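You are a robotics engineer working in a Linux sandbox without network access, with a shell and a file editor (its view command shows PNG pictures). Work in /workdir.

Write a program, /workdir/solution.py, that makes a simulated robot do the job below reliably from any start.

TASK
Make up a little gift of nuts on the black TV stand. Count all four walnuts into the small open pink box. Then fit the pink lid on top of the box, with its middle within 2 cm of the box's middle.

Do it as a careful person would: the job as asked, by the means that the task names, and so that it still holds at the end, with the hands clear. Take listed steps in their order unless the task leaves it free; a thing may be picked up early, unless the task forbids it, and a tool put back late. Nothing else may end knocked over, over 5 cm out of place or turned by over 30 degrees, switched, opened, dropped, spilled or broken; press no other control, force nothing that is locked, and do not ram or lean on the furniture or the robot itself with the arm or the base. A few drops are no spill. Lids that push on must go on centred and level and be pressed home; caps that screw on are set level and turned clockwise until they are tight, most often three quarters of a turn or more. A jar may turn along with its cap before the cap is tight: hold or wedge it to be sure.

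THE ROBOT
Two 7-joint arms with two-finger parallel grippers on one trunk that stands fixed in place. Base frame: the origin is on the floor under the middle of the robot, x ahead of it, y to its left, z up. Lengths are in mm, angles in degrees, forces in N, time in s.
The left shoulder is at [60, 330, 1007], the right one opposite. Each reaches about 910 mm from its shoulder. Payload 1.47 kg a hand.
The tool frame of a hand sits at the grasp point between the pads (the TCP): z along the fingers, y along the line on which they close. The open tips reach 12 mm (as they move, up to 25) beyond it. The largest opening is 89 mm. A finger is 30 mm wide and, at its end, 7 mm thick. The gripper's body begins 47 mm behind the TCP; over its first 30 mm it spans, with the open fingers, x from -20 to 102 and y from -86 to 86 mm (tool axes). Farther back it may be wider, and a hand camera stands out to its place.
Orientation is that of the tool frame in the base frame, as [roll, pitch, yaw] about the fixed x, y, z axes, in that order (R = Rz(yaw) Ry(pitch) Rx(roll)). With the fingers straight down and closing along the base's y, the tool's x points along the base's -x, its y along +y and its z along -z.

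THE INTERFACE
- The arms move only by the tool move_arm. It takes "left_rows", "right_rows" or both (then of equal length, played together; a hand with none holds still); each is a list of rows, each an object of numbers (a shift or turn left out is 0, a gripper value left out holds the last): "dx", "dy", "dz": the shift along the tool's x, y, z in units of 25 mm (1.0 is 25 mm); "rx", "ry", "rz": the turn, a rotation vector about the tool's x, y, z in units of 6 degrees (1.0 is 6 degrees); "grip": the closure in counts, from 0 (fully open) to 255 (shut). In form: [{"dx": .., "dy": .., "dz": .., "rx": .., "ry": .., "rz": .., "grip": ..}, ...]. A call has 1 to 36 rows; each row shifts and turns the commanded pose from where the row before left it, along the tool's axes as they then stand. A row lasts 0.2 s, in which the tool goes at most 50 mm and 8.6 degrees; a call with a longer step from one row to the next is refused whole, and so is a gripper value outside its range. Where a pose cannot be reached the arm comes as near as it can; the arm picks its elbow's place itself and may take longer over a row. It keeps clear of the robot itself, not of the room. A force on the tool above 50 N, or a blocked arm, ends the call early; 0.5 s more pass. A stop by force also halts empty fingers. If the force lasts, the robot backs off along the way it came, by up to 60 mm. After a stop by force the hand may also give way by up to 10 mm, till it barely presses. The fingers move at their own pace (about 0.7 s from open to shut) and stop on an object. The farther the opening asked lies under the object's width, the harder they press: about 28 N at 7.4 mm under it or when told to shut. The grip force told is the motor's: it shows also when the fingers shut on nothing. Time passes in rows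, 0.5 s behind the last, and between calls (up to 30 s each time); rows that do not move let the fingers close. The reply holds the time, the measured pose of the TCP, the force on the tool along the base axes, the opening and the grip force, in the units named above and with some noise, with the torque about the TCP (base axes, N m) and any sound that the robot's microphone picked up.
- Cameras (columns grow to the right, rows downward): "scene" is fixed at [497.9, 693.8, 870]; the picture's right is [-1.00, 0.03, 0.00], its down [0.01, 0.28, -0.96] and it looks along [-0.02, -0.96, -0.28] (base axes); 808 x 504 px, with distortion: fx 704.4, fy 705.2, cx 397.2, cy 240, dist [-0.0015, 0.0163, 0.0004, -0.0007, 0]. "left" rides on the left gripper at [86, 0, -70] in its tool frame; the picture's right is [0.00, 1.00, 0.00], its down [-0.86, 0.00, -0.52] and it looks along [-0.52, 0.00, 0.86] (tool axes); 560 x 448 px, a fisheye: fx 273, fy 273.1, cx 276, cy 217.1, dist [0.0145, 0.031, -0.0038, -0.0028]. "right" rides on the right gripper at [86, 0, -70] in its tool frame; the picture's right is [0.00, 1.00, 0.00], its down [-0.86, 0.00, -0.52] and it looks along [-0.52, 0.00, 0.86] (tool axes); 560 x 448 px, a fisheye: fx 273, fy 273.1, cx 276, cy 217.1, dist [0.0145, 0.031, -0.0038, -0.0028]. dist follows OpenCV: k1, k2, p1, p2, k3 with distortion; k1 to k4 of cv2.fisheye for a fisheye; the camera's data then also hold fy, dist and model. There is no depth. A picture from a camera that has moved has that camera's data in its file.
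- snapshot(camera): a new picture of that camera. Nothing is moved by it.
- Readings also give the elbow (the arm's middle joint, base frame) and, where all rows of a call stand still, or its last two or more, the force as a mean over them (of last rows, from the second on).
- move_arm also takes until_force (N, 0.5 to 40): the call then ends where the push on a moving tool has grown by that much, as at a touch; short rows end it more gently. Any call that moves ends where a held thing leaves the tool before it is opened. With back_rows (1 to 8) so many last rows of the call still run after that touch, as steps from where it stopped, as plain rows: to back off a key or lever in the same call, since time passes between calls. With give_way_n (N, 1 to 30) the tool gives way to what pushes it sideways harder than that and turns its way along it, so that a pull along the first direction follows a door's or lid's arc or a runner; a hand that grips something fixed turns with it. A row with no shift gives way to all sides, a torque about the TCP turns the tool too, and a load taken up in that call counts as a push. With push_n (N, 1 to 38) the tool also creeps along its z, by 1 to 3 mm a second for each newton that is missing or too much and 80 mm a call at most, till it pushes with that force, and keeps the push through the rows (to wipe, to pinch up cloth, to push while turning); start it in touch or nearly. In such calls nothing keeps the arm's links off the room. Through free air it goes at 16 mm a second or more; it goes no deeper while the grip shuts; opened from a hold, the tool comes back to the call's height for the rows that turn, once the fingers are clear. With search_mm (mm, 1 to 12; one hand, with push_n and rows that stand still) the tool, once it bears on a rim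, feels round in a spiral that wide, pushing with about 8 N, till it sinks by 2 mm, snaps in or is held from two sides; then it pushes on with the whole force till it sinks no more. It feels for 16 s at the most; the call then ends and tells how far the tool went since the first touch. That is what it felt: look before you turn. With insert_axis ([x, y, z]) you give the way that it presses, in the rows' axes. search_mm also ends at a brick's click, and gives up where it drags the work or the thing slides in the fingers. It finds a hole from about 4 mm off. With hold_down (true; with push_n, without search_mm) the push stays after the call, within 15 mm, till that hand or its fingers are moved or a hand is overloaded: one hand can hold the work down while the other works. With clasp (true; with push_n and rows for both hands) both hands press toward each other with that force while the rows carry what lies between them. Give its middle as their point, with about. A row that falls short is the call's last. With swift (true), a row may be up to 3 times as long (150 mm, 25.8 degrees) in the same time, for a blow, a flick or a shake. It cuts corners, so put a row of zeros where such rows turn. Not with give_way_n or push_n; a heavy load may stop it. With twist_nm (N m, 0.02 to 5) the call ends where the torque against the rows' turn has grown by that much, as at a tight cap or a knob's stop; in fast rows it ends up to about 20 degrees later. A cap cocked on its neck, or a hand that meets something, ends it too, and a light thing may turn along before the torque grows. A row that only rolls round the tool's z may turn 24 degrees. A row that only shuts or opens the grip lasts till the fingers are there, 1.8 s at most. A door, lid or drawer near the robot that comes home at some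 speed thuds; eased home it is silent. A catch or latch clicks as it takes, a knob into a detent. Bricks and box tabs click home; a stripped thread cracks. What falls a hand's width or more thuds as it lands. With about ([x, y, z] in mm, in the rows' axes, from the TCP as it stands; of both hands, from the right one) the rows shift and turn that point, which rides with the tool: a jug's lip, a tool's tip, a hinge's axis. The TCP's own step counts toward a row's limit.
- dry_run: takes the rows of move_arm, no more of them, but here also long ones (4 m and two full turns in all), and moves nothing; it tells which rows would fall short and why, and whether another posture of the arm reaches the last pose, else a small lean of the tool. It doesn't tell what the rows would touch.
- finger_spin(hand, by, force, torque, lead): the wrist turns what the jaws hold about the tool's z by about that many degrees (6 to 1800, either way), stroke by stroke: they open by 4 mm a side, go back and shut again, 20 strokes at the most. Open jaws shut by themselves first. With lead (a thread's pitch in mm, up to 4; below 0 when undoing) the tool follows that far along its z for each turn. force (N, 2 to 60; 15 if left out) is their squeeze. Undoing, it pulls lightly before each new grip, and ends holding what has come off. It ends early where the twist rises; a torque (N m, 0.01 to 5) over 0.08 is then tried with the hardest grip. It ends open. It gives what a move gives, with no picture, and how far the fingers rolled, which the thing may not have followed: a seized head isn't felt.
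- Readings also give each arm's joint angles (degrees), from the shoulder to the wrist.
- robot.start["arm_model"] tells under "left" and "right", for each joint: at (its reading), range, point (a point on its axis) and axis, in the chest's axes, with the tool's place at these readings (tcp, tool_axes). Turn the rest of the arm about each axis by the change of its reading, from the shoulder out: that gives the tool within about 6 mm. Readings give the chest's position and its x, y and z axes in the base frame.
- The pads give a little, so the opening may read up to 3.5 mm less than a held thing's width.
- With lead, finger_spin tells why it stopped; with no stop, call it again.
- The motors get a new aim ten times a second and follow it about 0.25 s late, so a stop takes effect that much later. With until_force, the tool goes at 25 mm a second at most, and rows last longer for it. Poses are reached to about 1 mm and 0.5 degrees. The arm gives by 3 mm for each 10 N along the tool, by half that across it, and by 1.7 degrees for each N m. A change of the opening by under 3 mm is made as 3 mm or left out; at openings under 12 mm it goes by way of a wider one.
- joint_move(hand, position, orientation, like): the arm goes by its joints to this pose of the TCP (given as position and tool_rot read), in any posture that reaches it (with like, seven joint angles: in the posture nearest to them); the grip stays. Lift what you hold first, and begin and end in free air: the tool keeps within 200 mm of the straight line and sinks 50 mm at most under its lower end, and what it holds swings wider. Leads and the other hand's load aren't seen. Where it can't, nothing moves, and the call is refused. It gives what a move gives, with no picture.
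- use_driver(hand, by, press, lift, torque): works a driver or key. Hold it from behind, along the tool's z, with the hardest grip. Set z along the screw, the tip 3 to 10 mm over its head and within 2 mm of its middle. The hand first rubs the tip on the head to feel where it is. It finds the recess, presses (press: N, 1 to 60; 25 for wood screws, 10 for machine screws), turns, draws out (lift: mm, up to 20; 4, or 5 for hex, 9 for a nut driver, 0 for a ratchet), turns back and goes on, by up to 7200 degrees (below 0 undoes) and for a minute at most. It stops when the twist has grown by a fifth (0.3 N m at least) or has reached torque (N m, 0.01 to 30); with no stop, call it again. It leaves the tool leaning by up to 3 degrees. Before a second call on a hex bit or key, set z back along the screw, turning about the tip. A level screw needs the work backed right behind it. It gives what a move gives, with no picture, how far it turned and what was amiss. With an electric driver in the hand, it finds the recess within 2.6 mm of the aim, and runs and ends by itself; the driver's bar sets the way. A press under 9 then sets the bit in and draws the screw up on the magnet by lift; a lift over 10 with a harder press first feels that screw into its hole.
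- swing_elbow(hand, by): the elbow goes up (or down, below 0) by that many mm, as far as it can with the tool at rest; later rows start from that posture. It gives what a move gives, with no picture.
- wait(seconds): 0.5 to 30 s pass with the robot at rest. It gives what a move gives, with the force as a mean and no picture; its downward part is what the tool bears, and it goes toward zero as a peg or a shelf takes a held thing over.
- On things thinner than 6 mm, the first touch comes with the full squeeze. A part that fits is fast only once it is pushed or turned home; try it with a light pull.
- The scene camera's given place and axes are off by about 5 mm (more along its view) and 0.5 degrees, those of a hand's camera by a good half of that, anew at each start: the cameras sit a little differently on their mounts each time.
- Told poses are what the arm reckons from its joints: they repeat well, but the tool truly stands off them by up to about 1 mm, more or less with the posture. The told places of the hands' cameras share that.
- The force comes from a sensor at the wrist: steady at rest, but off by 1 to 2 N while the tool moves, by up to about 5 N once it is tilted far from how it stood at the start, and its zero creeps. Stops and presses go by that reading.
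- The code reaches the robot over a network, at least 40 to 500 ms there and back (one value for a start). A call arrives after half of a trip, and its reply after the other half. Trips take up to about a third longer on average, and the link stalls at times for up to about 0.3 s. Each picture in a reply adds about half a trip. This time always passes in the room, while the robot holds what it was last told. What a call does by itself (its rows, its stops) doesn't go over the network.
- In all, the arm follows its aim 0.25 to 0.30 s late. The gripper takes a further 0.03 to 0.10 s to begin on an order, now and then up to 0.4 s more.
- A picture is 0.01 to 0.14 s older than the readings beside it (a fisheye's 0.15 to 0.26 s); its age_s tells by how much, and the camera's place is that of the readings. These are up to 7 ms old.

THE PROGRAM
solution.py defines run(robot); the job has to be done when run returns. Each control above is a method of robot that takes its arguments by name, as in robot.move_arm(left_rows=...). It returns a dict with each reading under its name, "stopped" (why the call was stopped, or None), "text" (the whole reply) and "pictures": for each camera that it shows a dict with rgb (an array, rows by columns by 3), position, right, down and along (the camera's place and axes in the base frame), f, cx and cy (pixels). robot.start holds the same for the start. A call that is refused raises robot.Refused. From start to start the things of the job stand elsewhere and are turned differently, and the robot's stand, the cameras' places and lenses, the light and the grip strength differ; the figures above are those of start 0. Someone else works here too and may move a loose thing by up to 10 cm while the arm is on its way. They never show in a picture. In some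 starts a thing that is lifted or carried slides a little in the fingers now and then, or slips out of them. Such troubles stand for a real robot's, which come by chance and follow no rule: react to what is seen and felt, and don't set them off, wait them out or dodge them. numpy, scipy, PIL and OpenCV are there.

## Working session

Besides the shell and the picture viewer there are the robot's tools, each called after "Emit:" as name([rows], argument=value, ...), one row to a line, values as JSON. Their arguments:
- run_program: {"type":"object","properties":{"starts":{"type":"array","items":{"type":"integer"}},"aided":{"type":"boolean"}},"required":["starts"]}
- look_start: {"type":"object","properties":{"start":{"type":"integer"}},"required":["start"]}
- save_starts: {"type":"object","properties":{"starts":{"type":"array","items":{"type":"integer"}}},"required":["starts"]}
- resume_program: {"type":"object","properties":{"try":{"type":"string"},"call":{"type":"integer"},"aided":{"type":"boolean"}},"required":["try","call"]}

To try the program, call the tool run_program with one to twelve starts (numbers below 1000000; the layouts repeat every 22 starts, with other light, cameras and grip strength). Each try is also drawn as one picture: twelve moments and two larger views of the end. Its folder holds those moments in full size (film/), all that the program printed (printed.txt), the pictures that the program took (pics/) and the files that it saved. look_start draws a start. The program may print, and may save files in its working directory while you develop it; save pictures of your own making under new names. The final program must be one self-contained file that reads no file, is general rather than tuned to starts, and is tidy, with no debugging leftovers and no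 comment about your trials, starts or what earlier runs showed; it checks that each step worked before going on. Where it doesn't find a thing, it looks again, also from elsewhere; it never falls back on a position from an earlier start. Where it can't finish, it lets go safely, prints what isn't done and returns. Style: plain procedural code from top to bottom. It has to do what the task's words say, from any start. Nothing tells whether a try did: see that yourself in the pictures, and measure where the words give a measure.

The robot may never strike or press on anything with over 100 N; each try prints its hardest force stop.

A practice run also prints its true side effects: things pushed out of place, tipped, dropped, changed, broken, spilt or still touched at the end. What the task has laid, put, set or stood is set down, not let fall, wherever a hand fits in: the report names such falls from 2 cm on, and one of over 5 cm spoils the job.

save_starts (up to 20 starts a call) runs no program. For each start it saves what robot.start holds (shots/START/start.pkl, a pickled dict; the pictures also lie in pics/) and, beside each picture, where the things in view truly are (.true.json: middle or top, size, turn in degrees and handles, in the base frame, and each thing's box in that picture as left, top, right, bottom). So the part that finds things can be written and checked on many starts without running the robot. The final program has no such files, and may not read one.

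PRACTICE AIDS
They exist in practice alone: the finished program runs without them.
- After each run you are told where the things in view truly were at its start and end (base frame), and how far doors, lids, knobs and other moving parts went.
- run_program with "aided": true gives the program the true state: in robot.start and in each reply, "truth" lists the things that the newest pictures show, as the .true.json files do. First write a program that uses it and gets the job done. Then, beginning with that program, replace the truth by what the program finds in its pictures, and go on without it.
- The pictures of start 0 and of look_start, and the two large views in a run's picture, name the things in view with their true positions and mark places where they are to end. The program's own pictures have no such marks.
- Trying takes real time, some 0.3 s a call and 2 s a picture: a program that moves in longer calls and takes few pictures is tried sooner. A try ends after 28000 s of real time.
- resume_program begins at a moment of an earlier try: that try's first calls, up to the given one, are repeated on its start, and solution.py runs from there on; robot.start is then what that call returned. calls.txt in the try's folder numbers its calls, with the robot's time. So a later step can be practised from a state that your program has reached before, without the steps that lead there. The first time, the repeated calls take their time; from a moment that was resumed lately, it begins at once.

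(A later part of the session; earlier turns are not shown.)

Emit:
run_program(starts=[1,4,5,6,9,11,14,17,19,20], aided=true)

```text
start 1: the program ran to its end; ended at 116 s after 81 calls; force stops 0; side effects: bead box lid was dropped, not set down; picture: runs/026_start1/film.png
truly, at the start (base frame, mm): walnut middle [679.0, -155.0, 487.0], turned -135.0 degrees; bead box middle [523.0, 198.0, 498.0], turned 47.0 degrees; walnut middle [615.0, -148.0, 487.0], turned -135.0 degrees; walnut middle [651.0, -85.0, 487.0], turned -135.0 degrees; walnut middle [594.0, -71.0, 487.0], turned -135.0 degrees; bead box lid middle [672.0, 185.0, 468.0], turned 139.0 degrees; tablet case middle [633.0, -110.0, 466.0], turned -61.0 degrees; glass paperweight middle [674.0, -292.0, 491.0], turned -69.0 degrees; pedestal bowl middle [783.0, -235.0, 537.0], turned -69.0 degrees; old telephone handset middle [764.0, -381.0, 504.0], turned -57.0 degrees; slim telephone middle [764.0, -381.0, 475.0], turned -57.0 degrees
truly, at the end (base frame, mm): walnut middle [679.0, -155.0, 487.0], turned -135.0 degrees; bead box middle [575.0, 223.0, 498.0], turned 48.0 degrees; walnut middle [615.0, -148.0, 487.0], turned -135.0 degrees; walnut middle [651.0, -85.0, 487.0], turned -135.0 degrees; walnut middle [594.0, -71.0, 487.0], turned -135.0 degrees; bead box lid middle [597.0, 109.0, 468.0], turned 154.0 degrees; small photo frame middle [215.0, 523.0, 1096.0], turned -45.0 degrees
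truly, parts that move: disc tray slides from 0 (shut) to 135 (open) mm: 0 at the start, 0 to 0 on the way, 0 at the end
DROP leg off box 118 z 590 inside 110 -> lid [597.0, 109.0, 468.0] tilt 0 box tilt 0
Setback: a thing slipped out of the fingers.
Setback: no hand can turn the lid over.
Setback: no hand can turn the lid over.
Setback: no hand can turn the lid over.
Setback: no hand can turn the lid over.
Setback: no hand can turn the lid over.
Not done: 4 of 4 walnuts are in the box, and the lid is not fitted.

start 4: the program ran to its end; ended at 1038 s after 640 calls; force stops 0; side effects: bead box tipped; bead box on the floor; bead box was pushed out of place; bead box lid was dropped, not set down; bead box was dropped, not set down; picture: runs/026_start4/film.png
truly, at the start (base frame, mm): walnut middle [679.0, -14.0, 487.0], turned -135.0 degrees; bead box middle [551.0, 206.0, 498.0], turned -29.0 degrees; walnut middle [615.0, -7.0, 487.0], turned -135.0 degrees; walnut middle [651.0, 57.0, 487.0], turned -135.0 degrees; walnut middle [590.0, 81.0, 487.0], turned 172.0 degrees; bead box lid middle [688.0, 279.0, 468.0], turned -33.0 degrees; glass paperweight middle [674.0, -151.0, 491.0], turned -69.0 degrees; old telephone handset middle [764.0, -240.0, 504.0], turned -57.0 degrees; pedestal bowl middle [783.0, -93.0, 537.0], turned -69.0 degrees; slim telephone middle [764.0, -240.0, 475.0], turned -57.0 degrees; tablet case middle [633.0, 31.0, 466.0], turned -61.0 degrees
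truly, at the end (base frame, mm): walnut middle [679.0, -14.0, 487.0], turned -135.0 degrees; walnut middle [615.0, -7.0, 487.0], turned -135.0 degrees; walnut middle [651.0, 57.0, 487.0], turned -135.0 degrees; walnut middle [590.0, 81.0, 487.0], turned 172.0 degrees; bead box lid middle [132.0, 183.0, 54.0], turned 57.0 degrees
truly, parts that move: disc tray slides from 0 (shut) to 135 (open) mm: 0 at the start, 0 to 0 on the way, 0 at the end
DROP leg off box 60 z 580 inside 12 -> lid [132.0, 183.0, 54.0] tilt 0 box tilt 0
Setback: a thing slipped out of the fingers.
Setback: the fingers missed the lid.
Setback: the fingers missed the lid.
Setback: the fingers missed the lid.
Setback: the lid is not to be found.
Setback: the lid is not where it was.
Setback: the lid is not to be found.
Setback: the lid is not to be found.
Setback: the lid is not to be found.
Setback: the lid is not to be found.
Not done: 4 of 4 walnuts are in the box, and the lid is not fitted.

start 5: the program ran to its end; ended at 894 s after 677 calls; force stops 0; side effects: bead box tipped; bead box lid on the floor; bead box was pushed out of place; bead box lid was dropped, not set down; picture: runs/026_start5/film.png
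truly, at the start (base frame, mm): walnut middle [679.0, -155.0, 487.0], turned -135.0 degrees; bead box middle [660.0, 110.0, 498.0], turned -111.0 degrees; walnut middle [615.0, -148.0, 487.0], turned -135.0 degrees; walnut middle [651.0, -85.0, 487.0], turned -135.0 degrees; walnut middle [621.0, -45.0, 487.0], turned -152.0 degrees; bead box lid middle [606.0, 240.0, 468.0], turned -153.0 degrees; glass paperweight middle [674.0, -292.0, 491.0], turned -69.0 degrees; tablet case middle [633.0, -110.0, 466.0], turned -61.0 degrees; pedestal bowl middle [783.0, -235.0, 537.0], turned -69.0 degrees; old telephone handset middle [764.0, -381.0, 504.0], turned -57.0 degrees
truly, at the end (base frame, mm): walnut middle [679.0, -155.0, 487.0], turned -135.0 degrees; bead box middle [597.0, 224.0, 496.0], turned 141.0 degrees; walnut middle [615.0, -148.0, 487.0], turned -135.0 degrees; walnut middle [651.0, -85.0, 487.0], turned -135.0 degrees; walnut middle [621.0, -45.0, 487.0], turned -152.0 degrees; bead box lid middle [316.0, 115.0, 8.0], turned -145.0 degrees; small photo frame middle [215.0, 523.0, 1096.0], turned -45.0 degrees; keepsake plaque middle [90.0, 583.0, 1094.0], turned -49.0 degrees
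truly, parts that move: disc tray slides from 0 (shut) to 135 (open) mm: 0 at the start, 0 to 0 on the way, 0 at the end
DROP leg off box 59 z 610 inside 119 -> lid [316.0, 115.0, 8.0] tilt 180 box tilt 0
Setback: a thing slipped out of the fingers.
Setback: the lid is not to be found.
Setback: the lid is not where it was.
Setback: the lid is not where it was.
Setback: the lid is not where it was.
Setback: the lid is not where it was.
Setback: the lid is not where it was.
Not done: 4 of 4 walnuts are in the box, and the lid is not fitted.

start 6: the program ran to its end; ended at 88 s after 66 calls; force stops 0; side effects: bead box lid on the floor; bead box lid was dropped, not set down; picture: runs/026_start6/film.png
truly, at the start (base frame, mm): walnut middle [714.0, -49.0, 487.0], turned -135.0 degrees; bead box middle [588.0, 190.0, 498.0], turned 24.0 degrees; walnut middle [651.0, -42.0, 487.0], turned -135.0 degrees; walnut middle [686.0, 21.0, 487.0], turned -135.0 degrees; walnut middle [629.0, 35.0, 487.0], turned -135.0 degrees; bead box lid middle [705.0, 309.0, 468.0], turned 0.0 degrees; glass paperweight middle [710.0, -187.0, 491.0], turned -69.0 degrees; tablet case middle [669.0, -4.0, 466.0], turned -61.0 degrees; pedestal bowl middle [818.0, -129.0, 537.0], turned -69.0 degrees; old telephone handset middle [799.0, -275.0, 504.0], turned -57.0 degrees; slim telephone middle [799.0, -275.0, 475.0], turned -57.0 degrees
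truly, at the end (base frame, mm): walnut middle [714.0, -49.0, 487.0], turned -135.0 degrees; bead box middle [588.0, 190.0, 498.0], turned 23.0 degrees; walnut middle [651.0, -42.0, 487.0], turned -135.0 degrees; walnut middle [686.0, 21.0, 487.0], turned -135.0 degrees; walnut middle [629.0, 35.0, 487.0], turned -135.0 degrees; bead box lid middle [653.0, -154.0, 25.0], turned 6.0 degrees; small photo frame middle [250.0, 629.0, 1096.0], turned -45.0 degrees; keepsake plaque middle [126.0, 689.0, 1094.0], turned -49.0 degrees
truly, parts that move: disc tray slides from 0 (shut) to 135 (open) mm: 0 at the start, 0 to 0 on the way, 0 at the end
DROP leg off box 27 z 598 inside 33 -> lid [653.0, -154.0, 25.0] tilt 159 box tilt 0
Setback: a thing slipped out of the fingers.
Setback: no hand can turn the lid over.
Setback: no hand can turn the lid over.
Setback: no hand can turn the lid over.
Setback: no hand can turn the lid over.
Setback: no hand can turn the lid over.
Not done: 4 of 4 walnuts are in the box, and the lid is not fitted.

start 9: the program ran to its end; ended at 871 s after 645 calls; force stops 0; side effects: bead box lid on the floor; bead box was pushed out of place; bead box lid was dropped, not set down; picture: runs/026_start9/film.png
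truly, at the start (base frame, mm): walnut middle [679.0, -85.0, 487.0], turned -135.0 degrees; bead box middle [584.0, 151.0, 498.0], turned -178.0 degrees; walnut middle [615.0, -78.0, 487.0], turned -135.0 degrees; walnut middle [651.0, -14.0, 487.0], turned -135.0 degrees; walnut middle [587.0, -7.0, 487.0], turned -29.0 degrees; bead box lid middle [636.0, 303.0, 468.0], turned 76.0 degrees; tablet case middle [633.0, -39.0, 466.0], turned -61.0 degrees; glass paperweight middle [674.0, -222.0, 491.0], turned -69.0 degrees; pedestal bowl middle [783.0, -164.0, 537.0], turned -69.0 degrees; old telephone handset middle [764.0, -310.0, 504.0], turned -57.0 degrees; slim telephone middle [764.0, -310.0, 475.0], turned -57.0 degrees
truly, at the end (base frame, mm): walnut middle [679.0, -85.0, 487.0], turned -135.0 degrees; bead box middle [511.0, 192.0, 498.0], turned -177.0 degrees; walnut middle [615.0, -78.0, 487.0], turned -135.0 degrees; walnut middle [651.0, -14.0, 487.0], turned -135.0 degrees; walnut middle [587.0, -7.0, 487.0], turned -29.0 degrees; bead box lid middle [187.0, 244.0, 12.0], turned -65.0 degrees
truly, parts that move: disc tray slides from 0 (shut) to 135 (open) mm: 0 at the start, 0 to 0 on the way, 0 at the end
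Setback: the lid is not where it was.
DROP leg off box 53 z 602 inside 57 -> lid [187.0, 244.0, 12.0] tilt 180 box tilt 0
Setback: a thing slipped out of the fingers.
Setback: the fingers missed the lid.
Setback: the lid is not to be found.
Setback: the fingers missed the lid.
Setback: the fingers missed the lid.
Setback: the lid is not to be found.
Setback: the lid is not to be found.
Setback: the lid is not to be found.
Setback: the lid is not to be found.
Not done: 4 of 4 walnuts are in the box, and the lid is not fitted.

start 11: the program ran to its end; ended at 198 s after 146 calls; force stops 0; side effects: none; picture: runs/026_start11/film.png
truly, at the start (base frame, mm): walnut middle [608.0, -85.0, 487.0], turned -135.0 degrees; bead box middle [523.0, 127.0, 498.0], turned -163.0 degrees; walnut middle [544.0, -78.0, 487.0], turned -135.0 degrees; walnut middle [580.0, -14.0, 487.0], turned -135.0 degrees; walnut middle [513.0, -27.0, 487.0], turned -37.0 degrees; bead box lid middle [460.0, 237.0, 468.0], turned -166.0 degrees; pedestal bowl middle [712.0, -164.0, 537.0], turned -69.0 degrees; glass paperweight middle [604.0, -222.0, 491.0], turned -69.0 degrees; old telephone handset middle [693.0, -310.0, 504.0], turned -57.0 degrees; tablet case middle [562.0, -39.0, 466.0], turned -61.0 degrees; slim telephone middle [693.0, -310.0, 475.0], turned -57.0 degrees
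truly, at the end (base frame, mm): walnut middle [608.0, -85.0, 487.0], turned -135.0 degrees; bead box middle [532.0, 132.0, 498.0], turned -163.0 degrees; walnut middle [544.0, -78.0, 487.0], turned -135.0 degrees; walnut middle [580.0, -14.0, 487.0], turned -135.0 degrees; walnut middle [513.0, -27.0, 487.0], turned -37.0 degrees; bead box lid middle [533.0, 131.0, 532.0], turned 17.0 degrees; small photo frame middle [144.0, 594.0, 1096.0], turned -45.0 degrees
DROP move off box 7 z 560 inside 83 -> lid [518.0, 130.0, 543.0] tilt 13 box tilt 0
Done: the walnuts are in the box and the lid is pressed home.

start 14: the program ran to its end; ended at 184 s after 139 calls; force stops 0; side effects: none; picture: runs/026_start14/film.png
truly, at the start (base frame, mm): walnut middle [714.0, -49.0, 487.0], turned -135.0 degrees; bead box middle [570.0, 211.0, 498.0], turned -154.0 degrees; walnut middle [651.0, -42.0, 487.0], turned -135.0 degrees; walnut middle [686.0, 21.0, 487.0], turned -135.0 degrees; walnut middle [639.0, 45.0, 487.0], turned 19.0 degrees; bead box lid middle [687.0, 304.0, 468.0], turned 75.0 degrees; pedestal bowl middle [818.0, -129.0, 537.0], turned -69.0 degrees; glass paperweight middle [710.0, -186.0, 491.0], turned -69.0 degrees; tablet case middle [669.0, -4.0, 466.0], turned -61.0 degrees; old telephone handset middle [799.0, -275.0, 504.0], turned -57.0 degrees; slim telephone middle [799.0, -275.0, 475.0], turned -57.0 degrees
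truly, at the end (base frame, mm): walnut middle [714.0, -49.0, 487.0], turned -135.0 degrees; bead box middle [570.0, 205.0, 498.0], turned -154.0 degrees; walnut middle [651.0, -42.0, 487.0], turned -135.0 degrees; walnut middle [686.0, 21.0, 487.0], turned -135.0 degrees; walnut middle [639.0, 45.0, 487.0], turned 19.0 degrees; bead box lid middle [571.0, 205.0, 532.0], turned 26.0 degrees; small photo frame middle [250.0, 629.0, 1096.0], turned -45.0 degrees; keepsake plaque middle [126.0, 689.0, 1094.0], turned -49.0 degrees
truly, parts that move: disc tray slides from 0 (shut) to 135 (open) mm: 0 at the start, 0 to 0 on the way, 0 at the end
Setback: the lid is not where it was.
DROP move off box 129 z 549 inside 113 -> lid [681.0, 282.0, 468.0] tilt 0 box tilt 0
Setback: a thing slipped out of the fingers.
Setback: the lid is not where it was.
Done: the walnuts are in the box and the lid is pressed home.

start 17: the program ran to its end; ended at 123 s after 78 calls; force stops 0; side effects: bead box lid was dropped, not set down; picture: runs/026_start17/film.png
truly, at the start (base frame, mm): walnut middle [643.0, -120.0, 487.0], turned -135.0 degrees; bead box middle [496.0, 162.0, 498.0], turned 95.0 degrees; walnut middle [580.0, -113.0, 487.0], turned -135.0 degrees; walnut middle [615.0, -49.0, 487.0], turned -135.0 degrees; walnut middle [549.0, -29.0, 487.0], turned 147.0 degrees; bead box lid middle [579.0, 244.0, 468.0], turned 43.0 degrees; glass paperweight middle [639.0, -257.0, 491.0], turned -69.0 degrees; tablet case middle [598.0, -75.0, 466.0], turned -61.0 degrees; pedestal bowl middle [747.0, -200.0, 537.0], turned -69.0 degrees; old telephone handset middle [729.0, -346.0, 504.0], turned -57.0 degrees; slim telephone middle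 [729.0, -346.0, 475.0], turned -57.0 degrees
truly, at the end (base frame, mm): walnut middle [643.0, -120.0, 487.0], turned -135.0 degrees; bead box middle [497.0, 160.0, 498.0], turned 94.0 degrees; walnut middle [580.0, -113.0, 487.0], turned -135.0 degrees; walnut middle [615.0, -49.0, 487.0], turned -135.0 degrees; walnut middle [549.0, -29.0, 487.0], turned 147.0 degrees; bead box lid middle [614.0, 208.0, 468.0], turned 123.0 degrees
truly, parts that move: disc tray slides from 0 (shut) to 135 (open) mm: 0 at the start, 0 to 0 on the way, 0 at the end
DROP move off box 7 z 572 inside 62 -> lid [528.0, 176.0, 540.0] tilt 22 box tilt 5
Setback: a thing slipped out of the fingers.
Setback: the left arm was stopped on its way: stopped (left hand): the held thing left the tool; the commanded pose is now the measured one.
Setback: no hand can turn the lid over.
Setback: no hand can turn the lid over.
Setback: no hand can turn the lid over.
Setback: no hand can turn the lid over.
Setback: no hand can turn the lid over.
Not done: 4 of 4 walnuts are in the box, and the lid is not fitted.

start 19: the program ran to its end; ended at 196 s after 134 calls; force stops 0; side effects: none; picture: runs/026_start19/film.png
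truly, at the start (base frame, mm): walnut middle [643.0, -120.0, 487.0], turned -135.0 degrees; bead box middle [651.0, 92.0, 498.0], turned 51.0 degrees; walnut middle [580.0, -113.0, 487.0], turned -135.0 degrees; walnut middle [615.0, -49.0, 487.0], turned -135.0 degrees; walnut middle [568.0, -26.0, 487.0], turned 67.0 degrees; bead box lid middle [519.0, 72.0, 468.0], turned 140.0 degrees; pedestal bowl middle [747.0, -199.0, 537.0], turned -69.0 degrees; glass paperweight middle [639.0, -257.0, 491.0], turned -69.0 degrees; old telephone handset middle [729.0, -346.0, 504.0], turned -57.0 degrees; slim telephone middle [729.0, -346.0, 475.0], turned -57.0 degrees; tablet case middle [598.0, -75.0, 466.0], turned -61.0 degrees
truly, at the end (base frame, mm): walnut middle [643.0, -120.0, 487.0], turned -135.0 degrees; bead box middle [654.0, 98.0, 498.0], turned 52.0 degrees; walnut middle [580.0, -113.0, 487.0], turned -135.0 degrees; walnut middle [615.0, -49.0, 487.0], turned -135.0 degrees; walnut middle [568.0, -26.0, 487.0], turned 67.0 degrees; bead box lid middle [653.0, 98.0, 532.0], turned -128.0 degrees; small photo frame middle [180.0, 559.0, 1096.0], turned -45.0 degrees
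truly, parts that move: disc tray slides from 0 (shut) to 135 (open) mm: 0 at the start, 0 to 0 on the way, 0 at the end
DROP leg off box 138 z 582 inside 42 -> lid [496.0, 78.0, 468.0] tilt 0 box tilt 0
Setback: a thing slipped out of the fingers.
Done: the walnuts are in the box and the lid is pressed home.

start 20: the program ran to its end; ended at 402 s after 230 calls; force stops 0; side effects: none; picture: runs/026_start20/film.png
truly, at the start (base frame, mm): walnut middle [643.0, -120.0, 487.0], turned -135.0 degrees; bead box middle [486.0, 236.0, 498.0], turned -58.0 degrees; walnut middle [580.0, -113.0, 487.0], turned -135.0 degrees; walnut middle [615.0, -49.0, 487.0], turned -135.0 degrees; walnut middle [569.0, -15.0, 487.0], turned 32.0 degrees; bead box lid middle [683.0, 164.0, 468.0], turned -10.0 degrees; glass paperweight middle [639.0, -257.0, 491.0], turned -69.0 degrees; pedestal bowl middle [747.0, -199.0, 537.0], turned -69.0 degrees; old telephone handset middle [729.0, -346.0, 504.0], turned -57.0 degrees; tablet case middle [598.0, -75.0, 466.0], turned -61.0 degrees; slim telephone middle [729.0, -346.0, 475.0], turned -57.0 degrees
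truly, at the end (base frame, mm): walnut middle [643.0, -120.0, 487.0], turned -135.0 degrees; bead box middle [490.0, 240.0, 498.0], turned -58.0 degrees; walnut middle [580.0, -113.0, 487.0], turned -135.0 degrees; walnut middle [615.0, -49.0, 487.0], turned -135.0 degrees; walnut middle [568.0, -17.0, 487.0], turned 33.0 degrees; bead box lid middle [491.0, 241.0, 532.0], turned 122.0 degrees; small photo frame middle [180.0, 559.0, 1096.0], turned -45.0 degrees
truly, parts that move: disc tray slides from 0 (shut) to 135 (open) mm: 0 at the start, 0 to 0 on the way, 0 at the end
DROP leg off box 65 z 594 inside 85 -> lid [555.0, 54.0, 475.0] tilt 174 box tilt 0
Setback: a thing slipped out of the fingers.
Setback: the lid is not where it was.
Setback: the lid is not where it was.
Done: the walnuts are in the box and the lid is pressed home.
```

```bash
cd /workdir && for s in 1 4 5 6 9 17; do echo "== $s"; grep -A200 "DROP" runs/026_start$s/log.txt | grep "fit_block\|= examine_lid\|set_gap 0" | head -6 | cut -c1-190; done
```

```text
== 1
 103.6       = fit_block 2 views share 0.47 worst 0.00 doubt 0.42 
 103.6       = fit_block 2 views share 0.55 worst 0.00 doubt 0.56 
 103.6       = fit_block 2 views share 0.46 worst 0.00 doubt 0.99 
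 103.6   = examine_lid True (581.7 214.7 524.3 | y138.1 p-1.0 r4.8) up1  TRUE [597.0, 109.0, 468.0] y154.0 t0 box TRUE [575.0, 223.0, 498.0] y48.0 t0 
== 4
  95.7       = fit_block 2 views share 0.56 worst 0.00 doubt 0.41 
  95.7       = fit_block 2 views share 0.57 worst 0.00 doubt 0.41 
  95.7       = fit_block 2 views share 0.53 worst 0.00 doubt 0.29 
  95.7   = examine_lid True (545.2 197.1 522.5 | y61.2 p2.2 r-1.1) up1  TRUE [132.0, 183.0, 54.0] y57.0 t0 box TRUE [551.0, 206.0, 498.0] y-29.0 t0 [1.1s]
 119.0     = set_gap 0 -> 0.0 
 135.5       = fit_block 2 views share 0.56 worst 0.00 doubt 0.61 
== 5
  81.7       = fit_block 2 views share 0.55 worst 0.00 doubt 0.49 
  81.7       = fit_block 2 views share 0.57 worst 0.00 doubt 0.66 
  81.7       = fit_block 2 views share 0.65 worst 0.08 doubt 0.35 
  81.7   = examine_lid False None up0  TRUE [316.0, 115.0, 8.0] y-145.0 t180 box TRUE [661.0, 111.0, 498.0] y-111.0 t0 
 222.0       = fit_block 2 views share 0.54 worst 0.00 doubt 0.28 
 222.0       = fit_block 2 views share 0.61 worst 0.00 doubt 0.39 
== 6
  79.0       = fit_block 2 views share 0.55 worst 0.00 doubt 0.52 
  79.0       = fit_block 2 views share 0.59 worst 0.00 doubt 0.42 
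  79.0       = fit_block 2 views share 0.54 worst 0.00 doubt 0.35 
  79.0   = examine_lid True (591.4 180.9 523.8 | y113.3 p5.3 r0.2) up1  TRUE [653.0, -154.0, 25.0] y6.0 t159 box TRUE [588.0, 190.0, 498.0] y23.0 t0 [1.1s]
== 9
  94.2       = fit_block 2 views share 0.53 worst 0.00 doubt 0.44 
  94.2       = fit_block 2 views share 0.56 worst 0.00 doubt 0.39 
  94.2       = fit_block 2 views share 0.51 worst 0.00 doubt 0.66 
  94.2   = examine_lid True (581.8 148.2 518.0 | y2.4 p-0.8 r13.2) up1  TRUE [187.0, 244.0, 12.0] y-65.0 t180 box TRUE [585.0, 150.0, 498.0] y-178.0 t0 
 122.7     = set_gap 0 -> 75.2 
 141.1       = fit_block 2 views share 0.51 worst 0.08 doubt 0.32 
== 17
 108.5       = fit_block 2 views share 0.63 worst 0.12 doubt 0.30 
 108.5       = fit_block 2 views share 0.45 worst 0.00 doubt 0.51 
 108.5       = fit_block 2 views share 0.63 worst 0.00 doubt 0.48 
 108.5   = examine_lid False None up0  TRUE [614.0, 208.0, 468.0] y123.0 t180 box TRUE [497.0, 160.0, 498.0] y94.0 t0 [1.1s]
```

```bash
cd /workdir && grep -h -B1 "= examine_lid True" runs/01[1-7]*/log.txt runs/024*/log.txt | grep -o "share [0-9.]*" | sort | uniq -c | head -20 | tr '\n' ';'; echo; grep -A200 "DROP" runs/026_start17/log.txt | grep -v "plan_route\|approach\|track_nuts" | head -24 | cut -c1-190;  grep -A200 "DROP" runs/026_start20/log.txt | grep -v "plan_route\|track_nuts\|look #\|track box\|have a look" | head -50 | cut -c1-190
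```

```text
      1 share 0.50;      1 share 0.73;      1 share 0.76;      1 share 0.77;      6 share 0.78;      3 share 0.79;      5 share 0.80;      6 share 0.82;      3 share 0.83;      2 share 0.84;      2 share 0.85;     11 share 0.86;     16 share 0.87;     30 share 0.88;     22 share 0.89;     11 share 0.90;      5 share 0.91;      3 share 0.92;      3 share 0.93;      2 share 0.94;
  93.1     PRINT DROP move off box 7 z 572 inside 62 -> lid [528.0, 176.0, 540.0] tilt 22 box tilt 5
  93.1   ! lay_lid Trouble('a thing slipped out of the fingers')
  93.1 ! put_lid_on Trouble('a thing slipped out of the fingers')
  93.1 PRINT Setback: a thing slipped out of the fingers.
  93.1 > find_lid 
  93.1     > examine_lid 
  95.6     ! examine_lid Trouble('the left arm was stopped on its way: stopped (left hand): the held thing left the tool; the commanded pose is now the measured one')
  95.6 ! find_lid Trouble('the left arm was stopped on its way: stopped (left hand): the held thing left the tool; the commanded pose is now the measured one')
  95.6 PRINT Setback: the left arm was stopped on its way: stopped (left hand): the held thing left the tool; the commanded pose is now the measured one.
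  95.6 > find_lid 
  95.6     > examine_lid 
 102.5       = set_gap 89 -> 88.0 
 103.8       = look #11 (477.8 132.5 608.1 | y60.0 p-30.0 r179.9) 
 108.5       = look #12 (491.2 167.5 616.4 | y139.9 p-0.2 r179.9) 
 108.5       = fit_block 2 views share 0.63 worst 0.12 doubt 0.30 
 108.5       = fit_block 2 views share 0.45 worst 0.00 doubt 0.51 
 108.5       = fit_block 2 views share 0.63 worst 0.00 doubt 0.48 
 108.5   = examine_lid False None up0  TRUE [614.0, 208.0, 468.0] y123.0 t180 box TRUE [497.0, 160.0, 498.0] y94.0 t0 [1.1s]
 108.5   > search 
 114.0     = look #13 (562.0 -20.2 641.1 | y39.9 p-44.9 r-179.9) 
 114.0     = track box True (496.2 163.3 460.0 | y94.6 p-0.0 r-0.0) TRUE [497.0, 160.0, 498.0] y94.0 t0 
 114.0     = track lid True (615.2 212.5 460.0 | y123.3 p-0.0 r-0.0) TRUE [614.0, 208.0, 468.0] y123.0 t180 
 114.0 > turn_lid_over 
 114.0 ! turn_lid_over Trouble('no hand can turn the lid over')
  89.7       PRINT DROP leg off box 65 z 594 inside 85 -> lid [555.0, 54.0, 475.0] tilt 174 box tilt 0
  89.7     ! approach Trouble('a thing slipped out of the fingers')
  89.7   ! lay_lid Trouble('a thing slipped out of the fingers')
  89.7 ! put_lid_on Trouble('a thing slipped out of the fingers')
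  89.7 PRINT Setback: a thing slipped out of the fingers.
  89.7 > find_lid 
  89.7     > examine_lid 
  94.3       = set_gap 89 -> 88.8 
 101.8       = fit_block 2 views share 0.56 worst 0.00 doubt 0.39 
 101.8       = fit_block 2 views share 0.53 worst 0.00 doubt 0.47 
 101.8       = fit_block 2 views share 0.48 worst 0.00 doubt 0.24 
 101.8   = examine_lid False None up0  TRUE [555.0, 54.0, 475.0] y-25.0 t174 box TRUE [486.0, 236.0, 498.0] y-58.0 t0 
 101.8   > search 
 108.5     = track lid True (555.7 56.5 460.0 | y155.2 p-0.0 r-0.0) TRUE [555.0, 54.0, 475.0] y-25.0 t174 
 108.5 > turn_lid_over 
 108.5     > calibrate right
 120.3         = set_gap 89 -> 88.8 
 130.6       = track lid True (555.7 56.5 460.0 | y155.2 p-0.0 r-0.0) TRUE [555.0, 54.0, 475.0] y-25.0 t174 
 138.2       = track lid False (555.7 56.5 460.0 | y155.2 p-0.0 r-0.0) TRUE [555.0, 54.0, 475.0] y-25.0 t174 
 146.8       = track lid True (553.3 53.5 460.0 | y154.5 p0.0 r-0.0) TRUE [555.0, 54.0, 475.0] y-25.0 t174 
 146.8       = fit_block 3 views share 0.97 worst 0.61 doubt 0.10 
 146.8   = calibrate mount [-1.28, 0.3, -2.5, 0.53, 0.17, 0.38] box (486.8 236.4 460.0 | y120.9 p-0.0 r-0.0)  TRUE [486.0, 236.0, 498.0] y-58.0 t0 [1.9s]
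 146.8 > put_lid_on 
 146.8   > take_lid 
 146.8     > approach take the lid left cost 9 end (537.0 61.3 478.9 | y-25.5 p-0.0 r-180.0)
 160.6       = set_gap 89 -> 88.8 
 170.2     = track lid False (553.3 53.5 460.0 | y154.5 p0.0 r-0.0) TRUE [555.0, 54.0, 475.0] y-25.0 t174 
 178.8     = track lid False (553.3 53.5 460.0 | y154.5 p0.0 r-0.0) TRUE [555.0, 54.0, 475.0] y-25.0 t174 
 178.8   ! take_lid Trouble('the lid is not where it was')
 178.8 ! put_lid_on Trouble('the lid is not where it was')
 178.8 PRINT Setback: the lid is not where it was.
 178.8 > find_lid 
 178.8     > examine_lid 
 193.4       = fit_block 2 views share 0.57 worst 0.00 doubt 0.30 
 193.4       = fit_block 2 views share 0.47 worst 0.00 doubt 1.01 
 193.4       = fit_block 2 views share 0.53 worst 0.00 doubt 0.94 
 193.4   = examine_lid False None up0  TRUE [555.0, 54.0, 475.0] y-25.0 t174 box TRUE [486.0, 236.0, 498.0] y-58.0 t0 [1.0s]
 193.4   > search 
 200.4     = track lid True (556.2 56.5 460.0 | y155.9 p-0.0 r-0.0) TRUE [555.0, 54.0, 475.0] y-25.0 t174 
 200.4 > turn_lid_over 
 200.4   > take_lid 
 200.4     > approach take the lid right cost 17 end (522.5 71.7 485.6 | y-24.1 p-53.0 r-180.0)
 211.4       = set_gap 89 -> 88.8 
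 221.6     = track lid False (556.2 56.5 460.0 | y155.9 p-0.0 r-0.0) TRUE [555.0, 54.0, 475.0] y-25.0 t174 
 230.9     = track lid True (556.3 54.4 460.0 | y155.6 p-0.0 r-0.0) TRUE [555.0, 54.0, 475.0] y-25.0 t174 
 230.9     > approach take the lid right cost 17 end (522.5 71.7 485.6 | y-24.1 p-53.0 r-180.0)
 238.8     = set_gap 89 -> 88.8 
 242.3     = move False 5 want [522.6  69.7 485.6] at (523.3 68.5 486.2 | y-24.0 p-52.9 r179.5) F [-0.1, -0.1, 0.2] gap 88.8  
 244.2     = set_gap 0 -> 80.3 
 246.4     = move False  want [497.1  81.3 541.6] at (497.2 80.4 541.2 | y-24.1 p-52.7 r179.8) F [0.1, 0.1, 0.1] gap 80.0  
```

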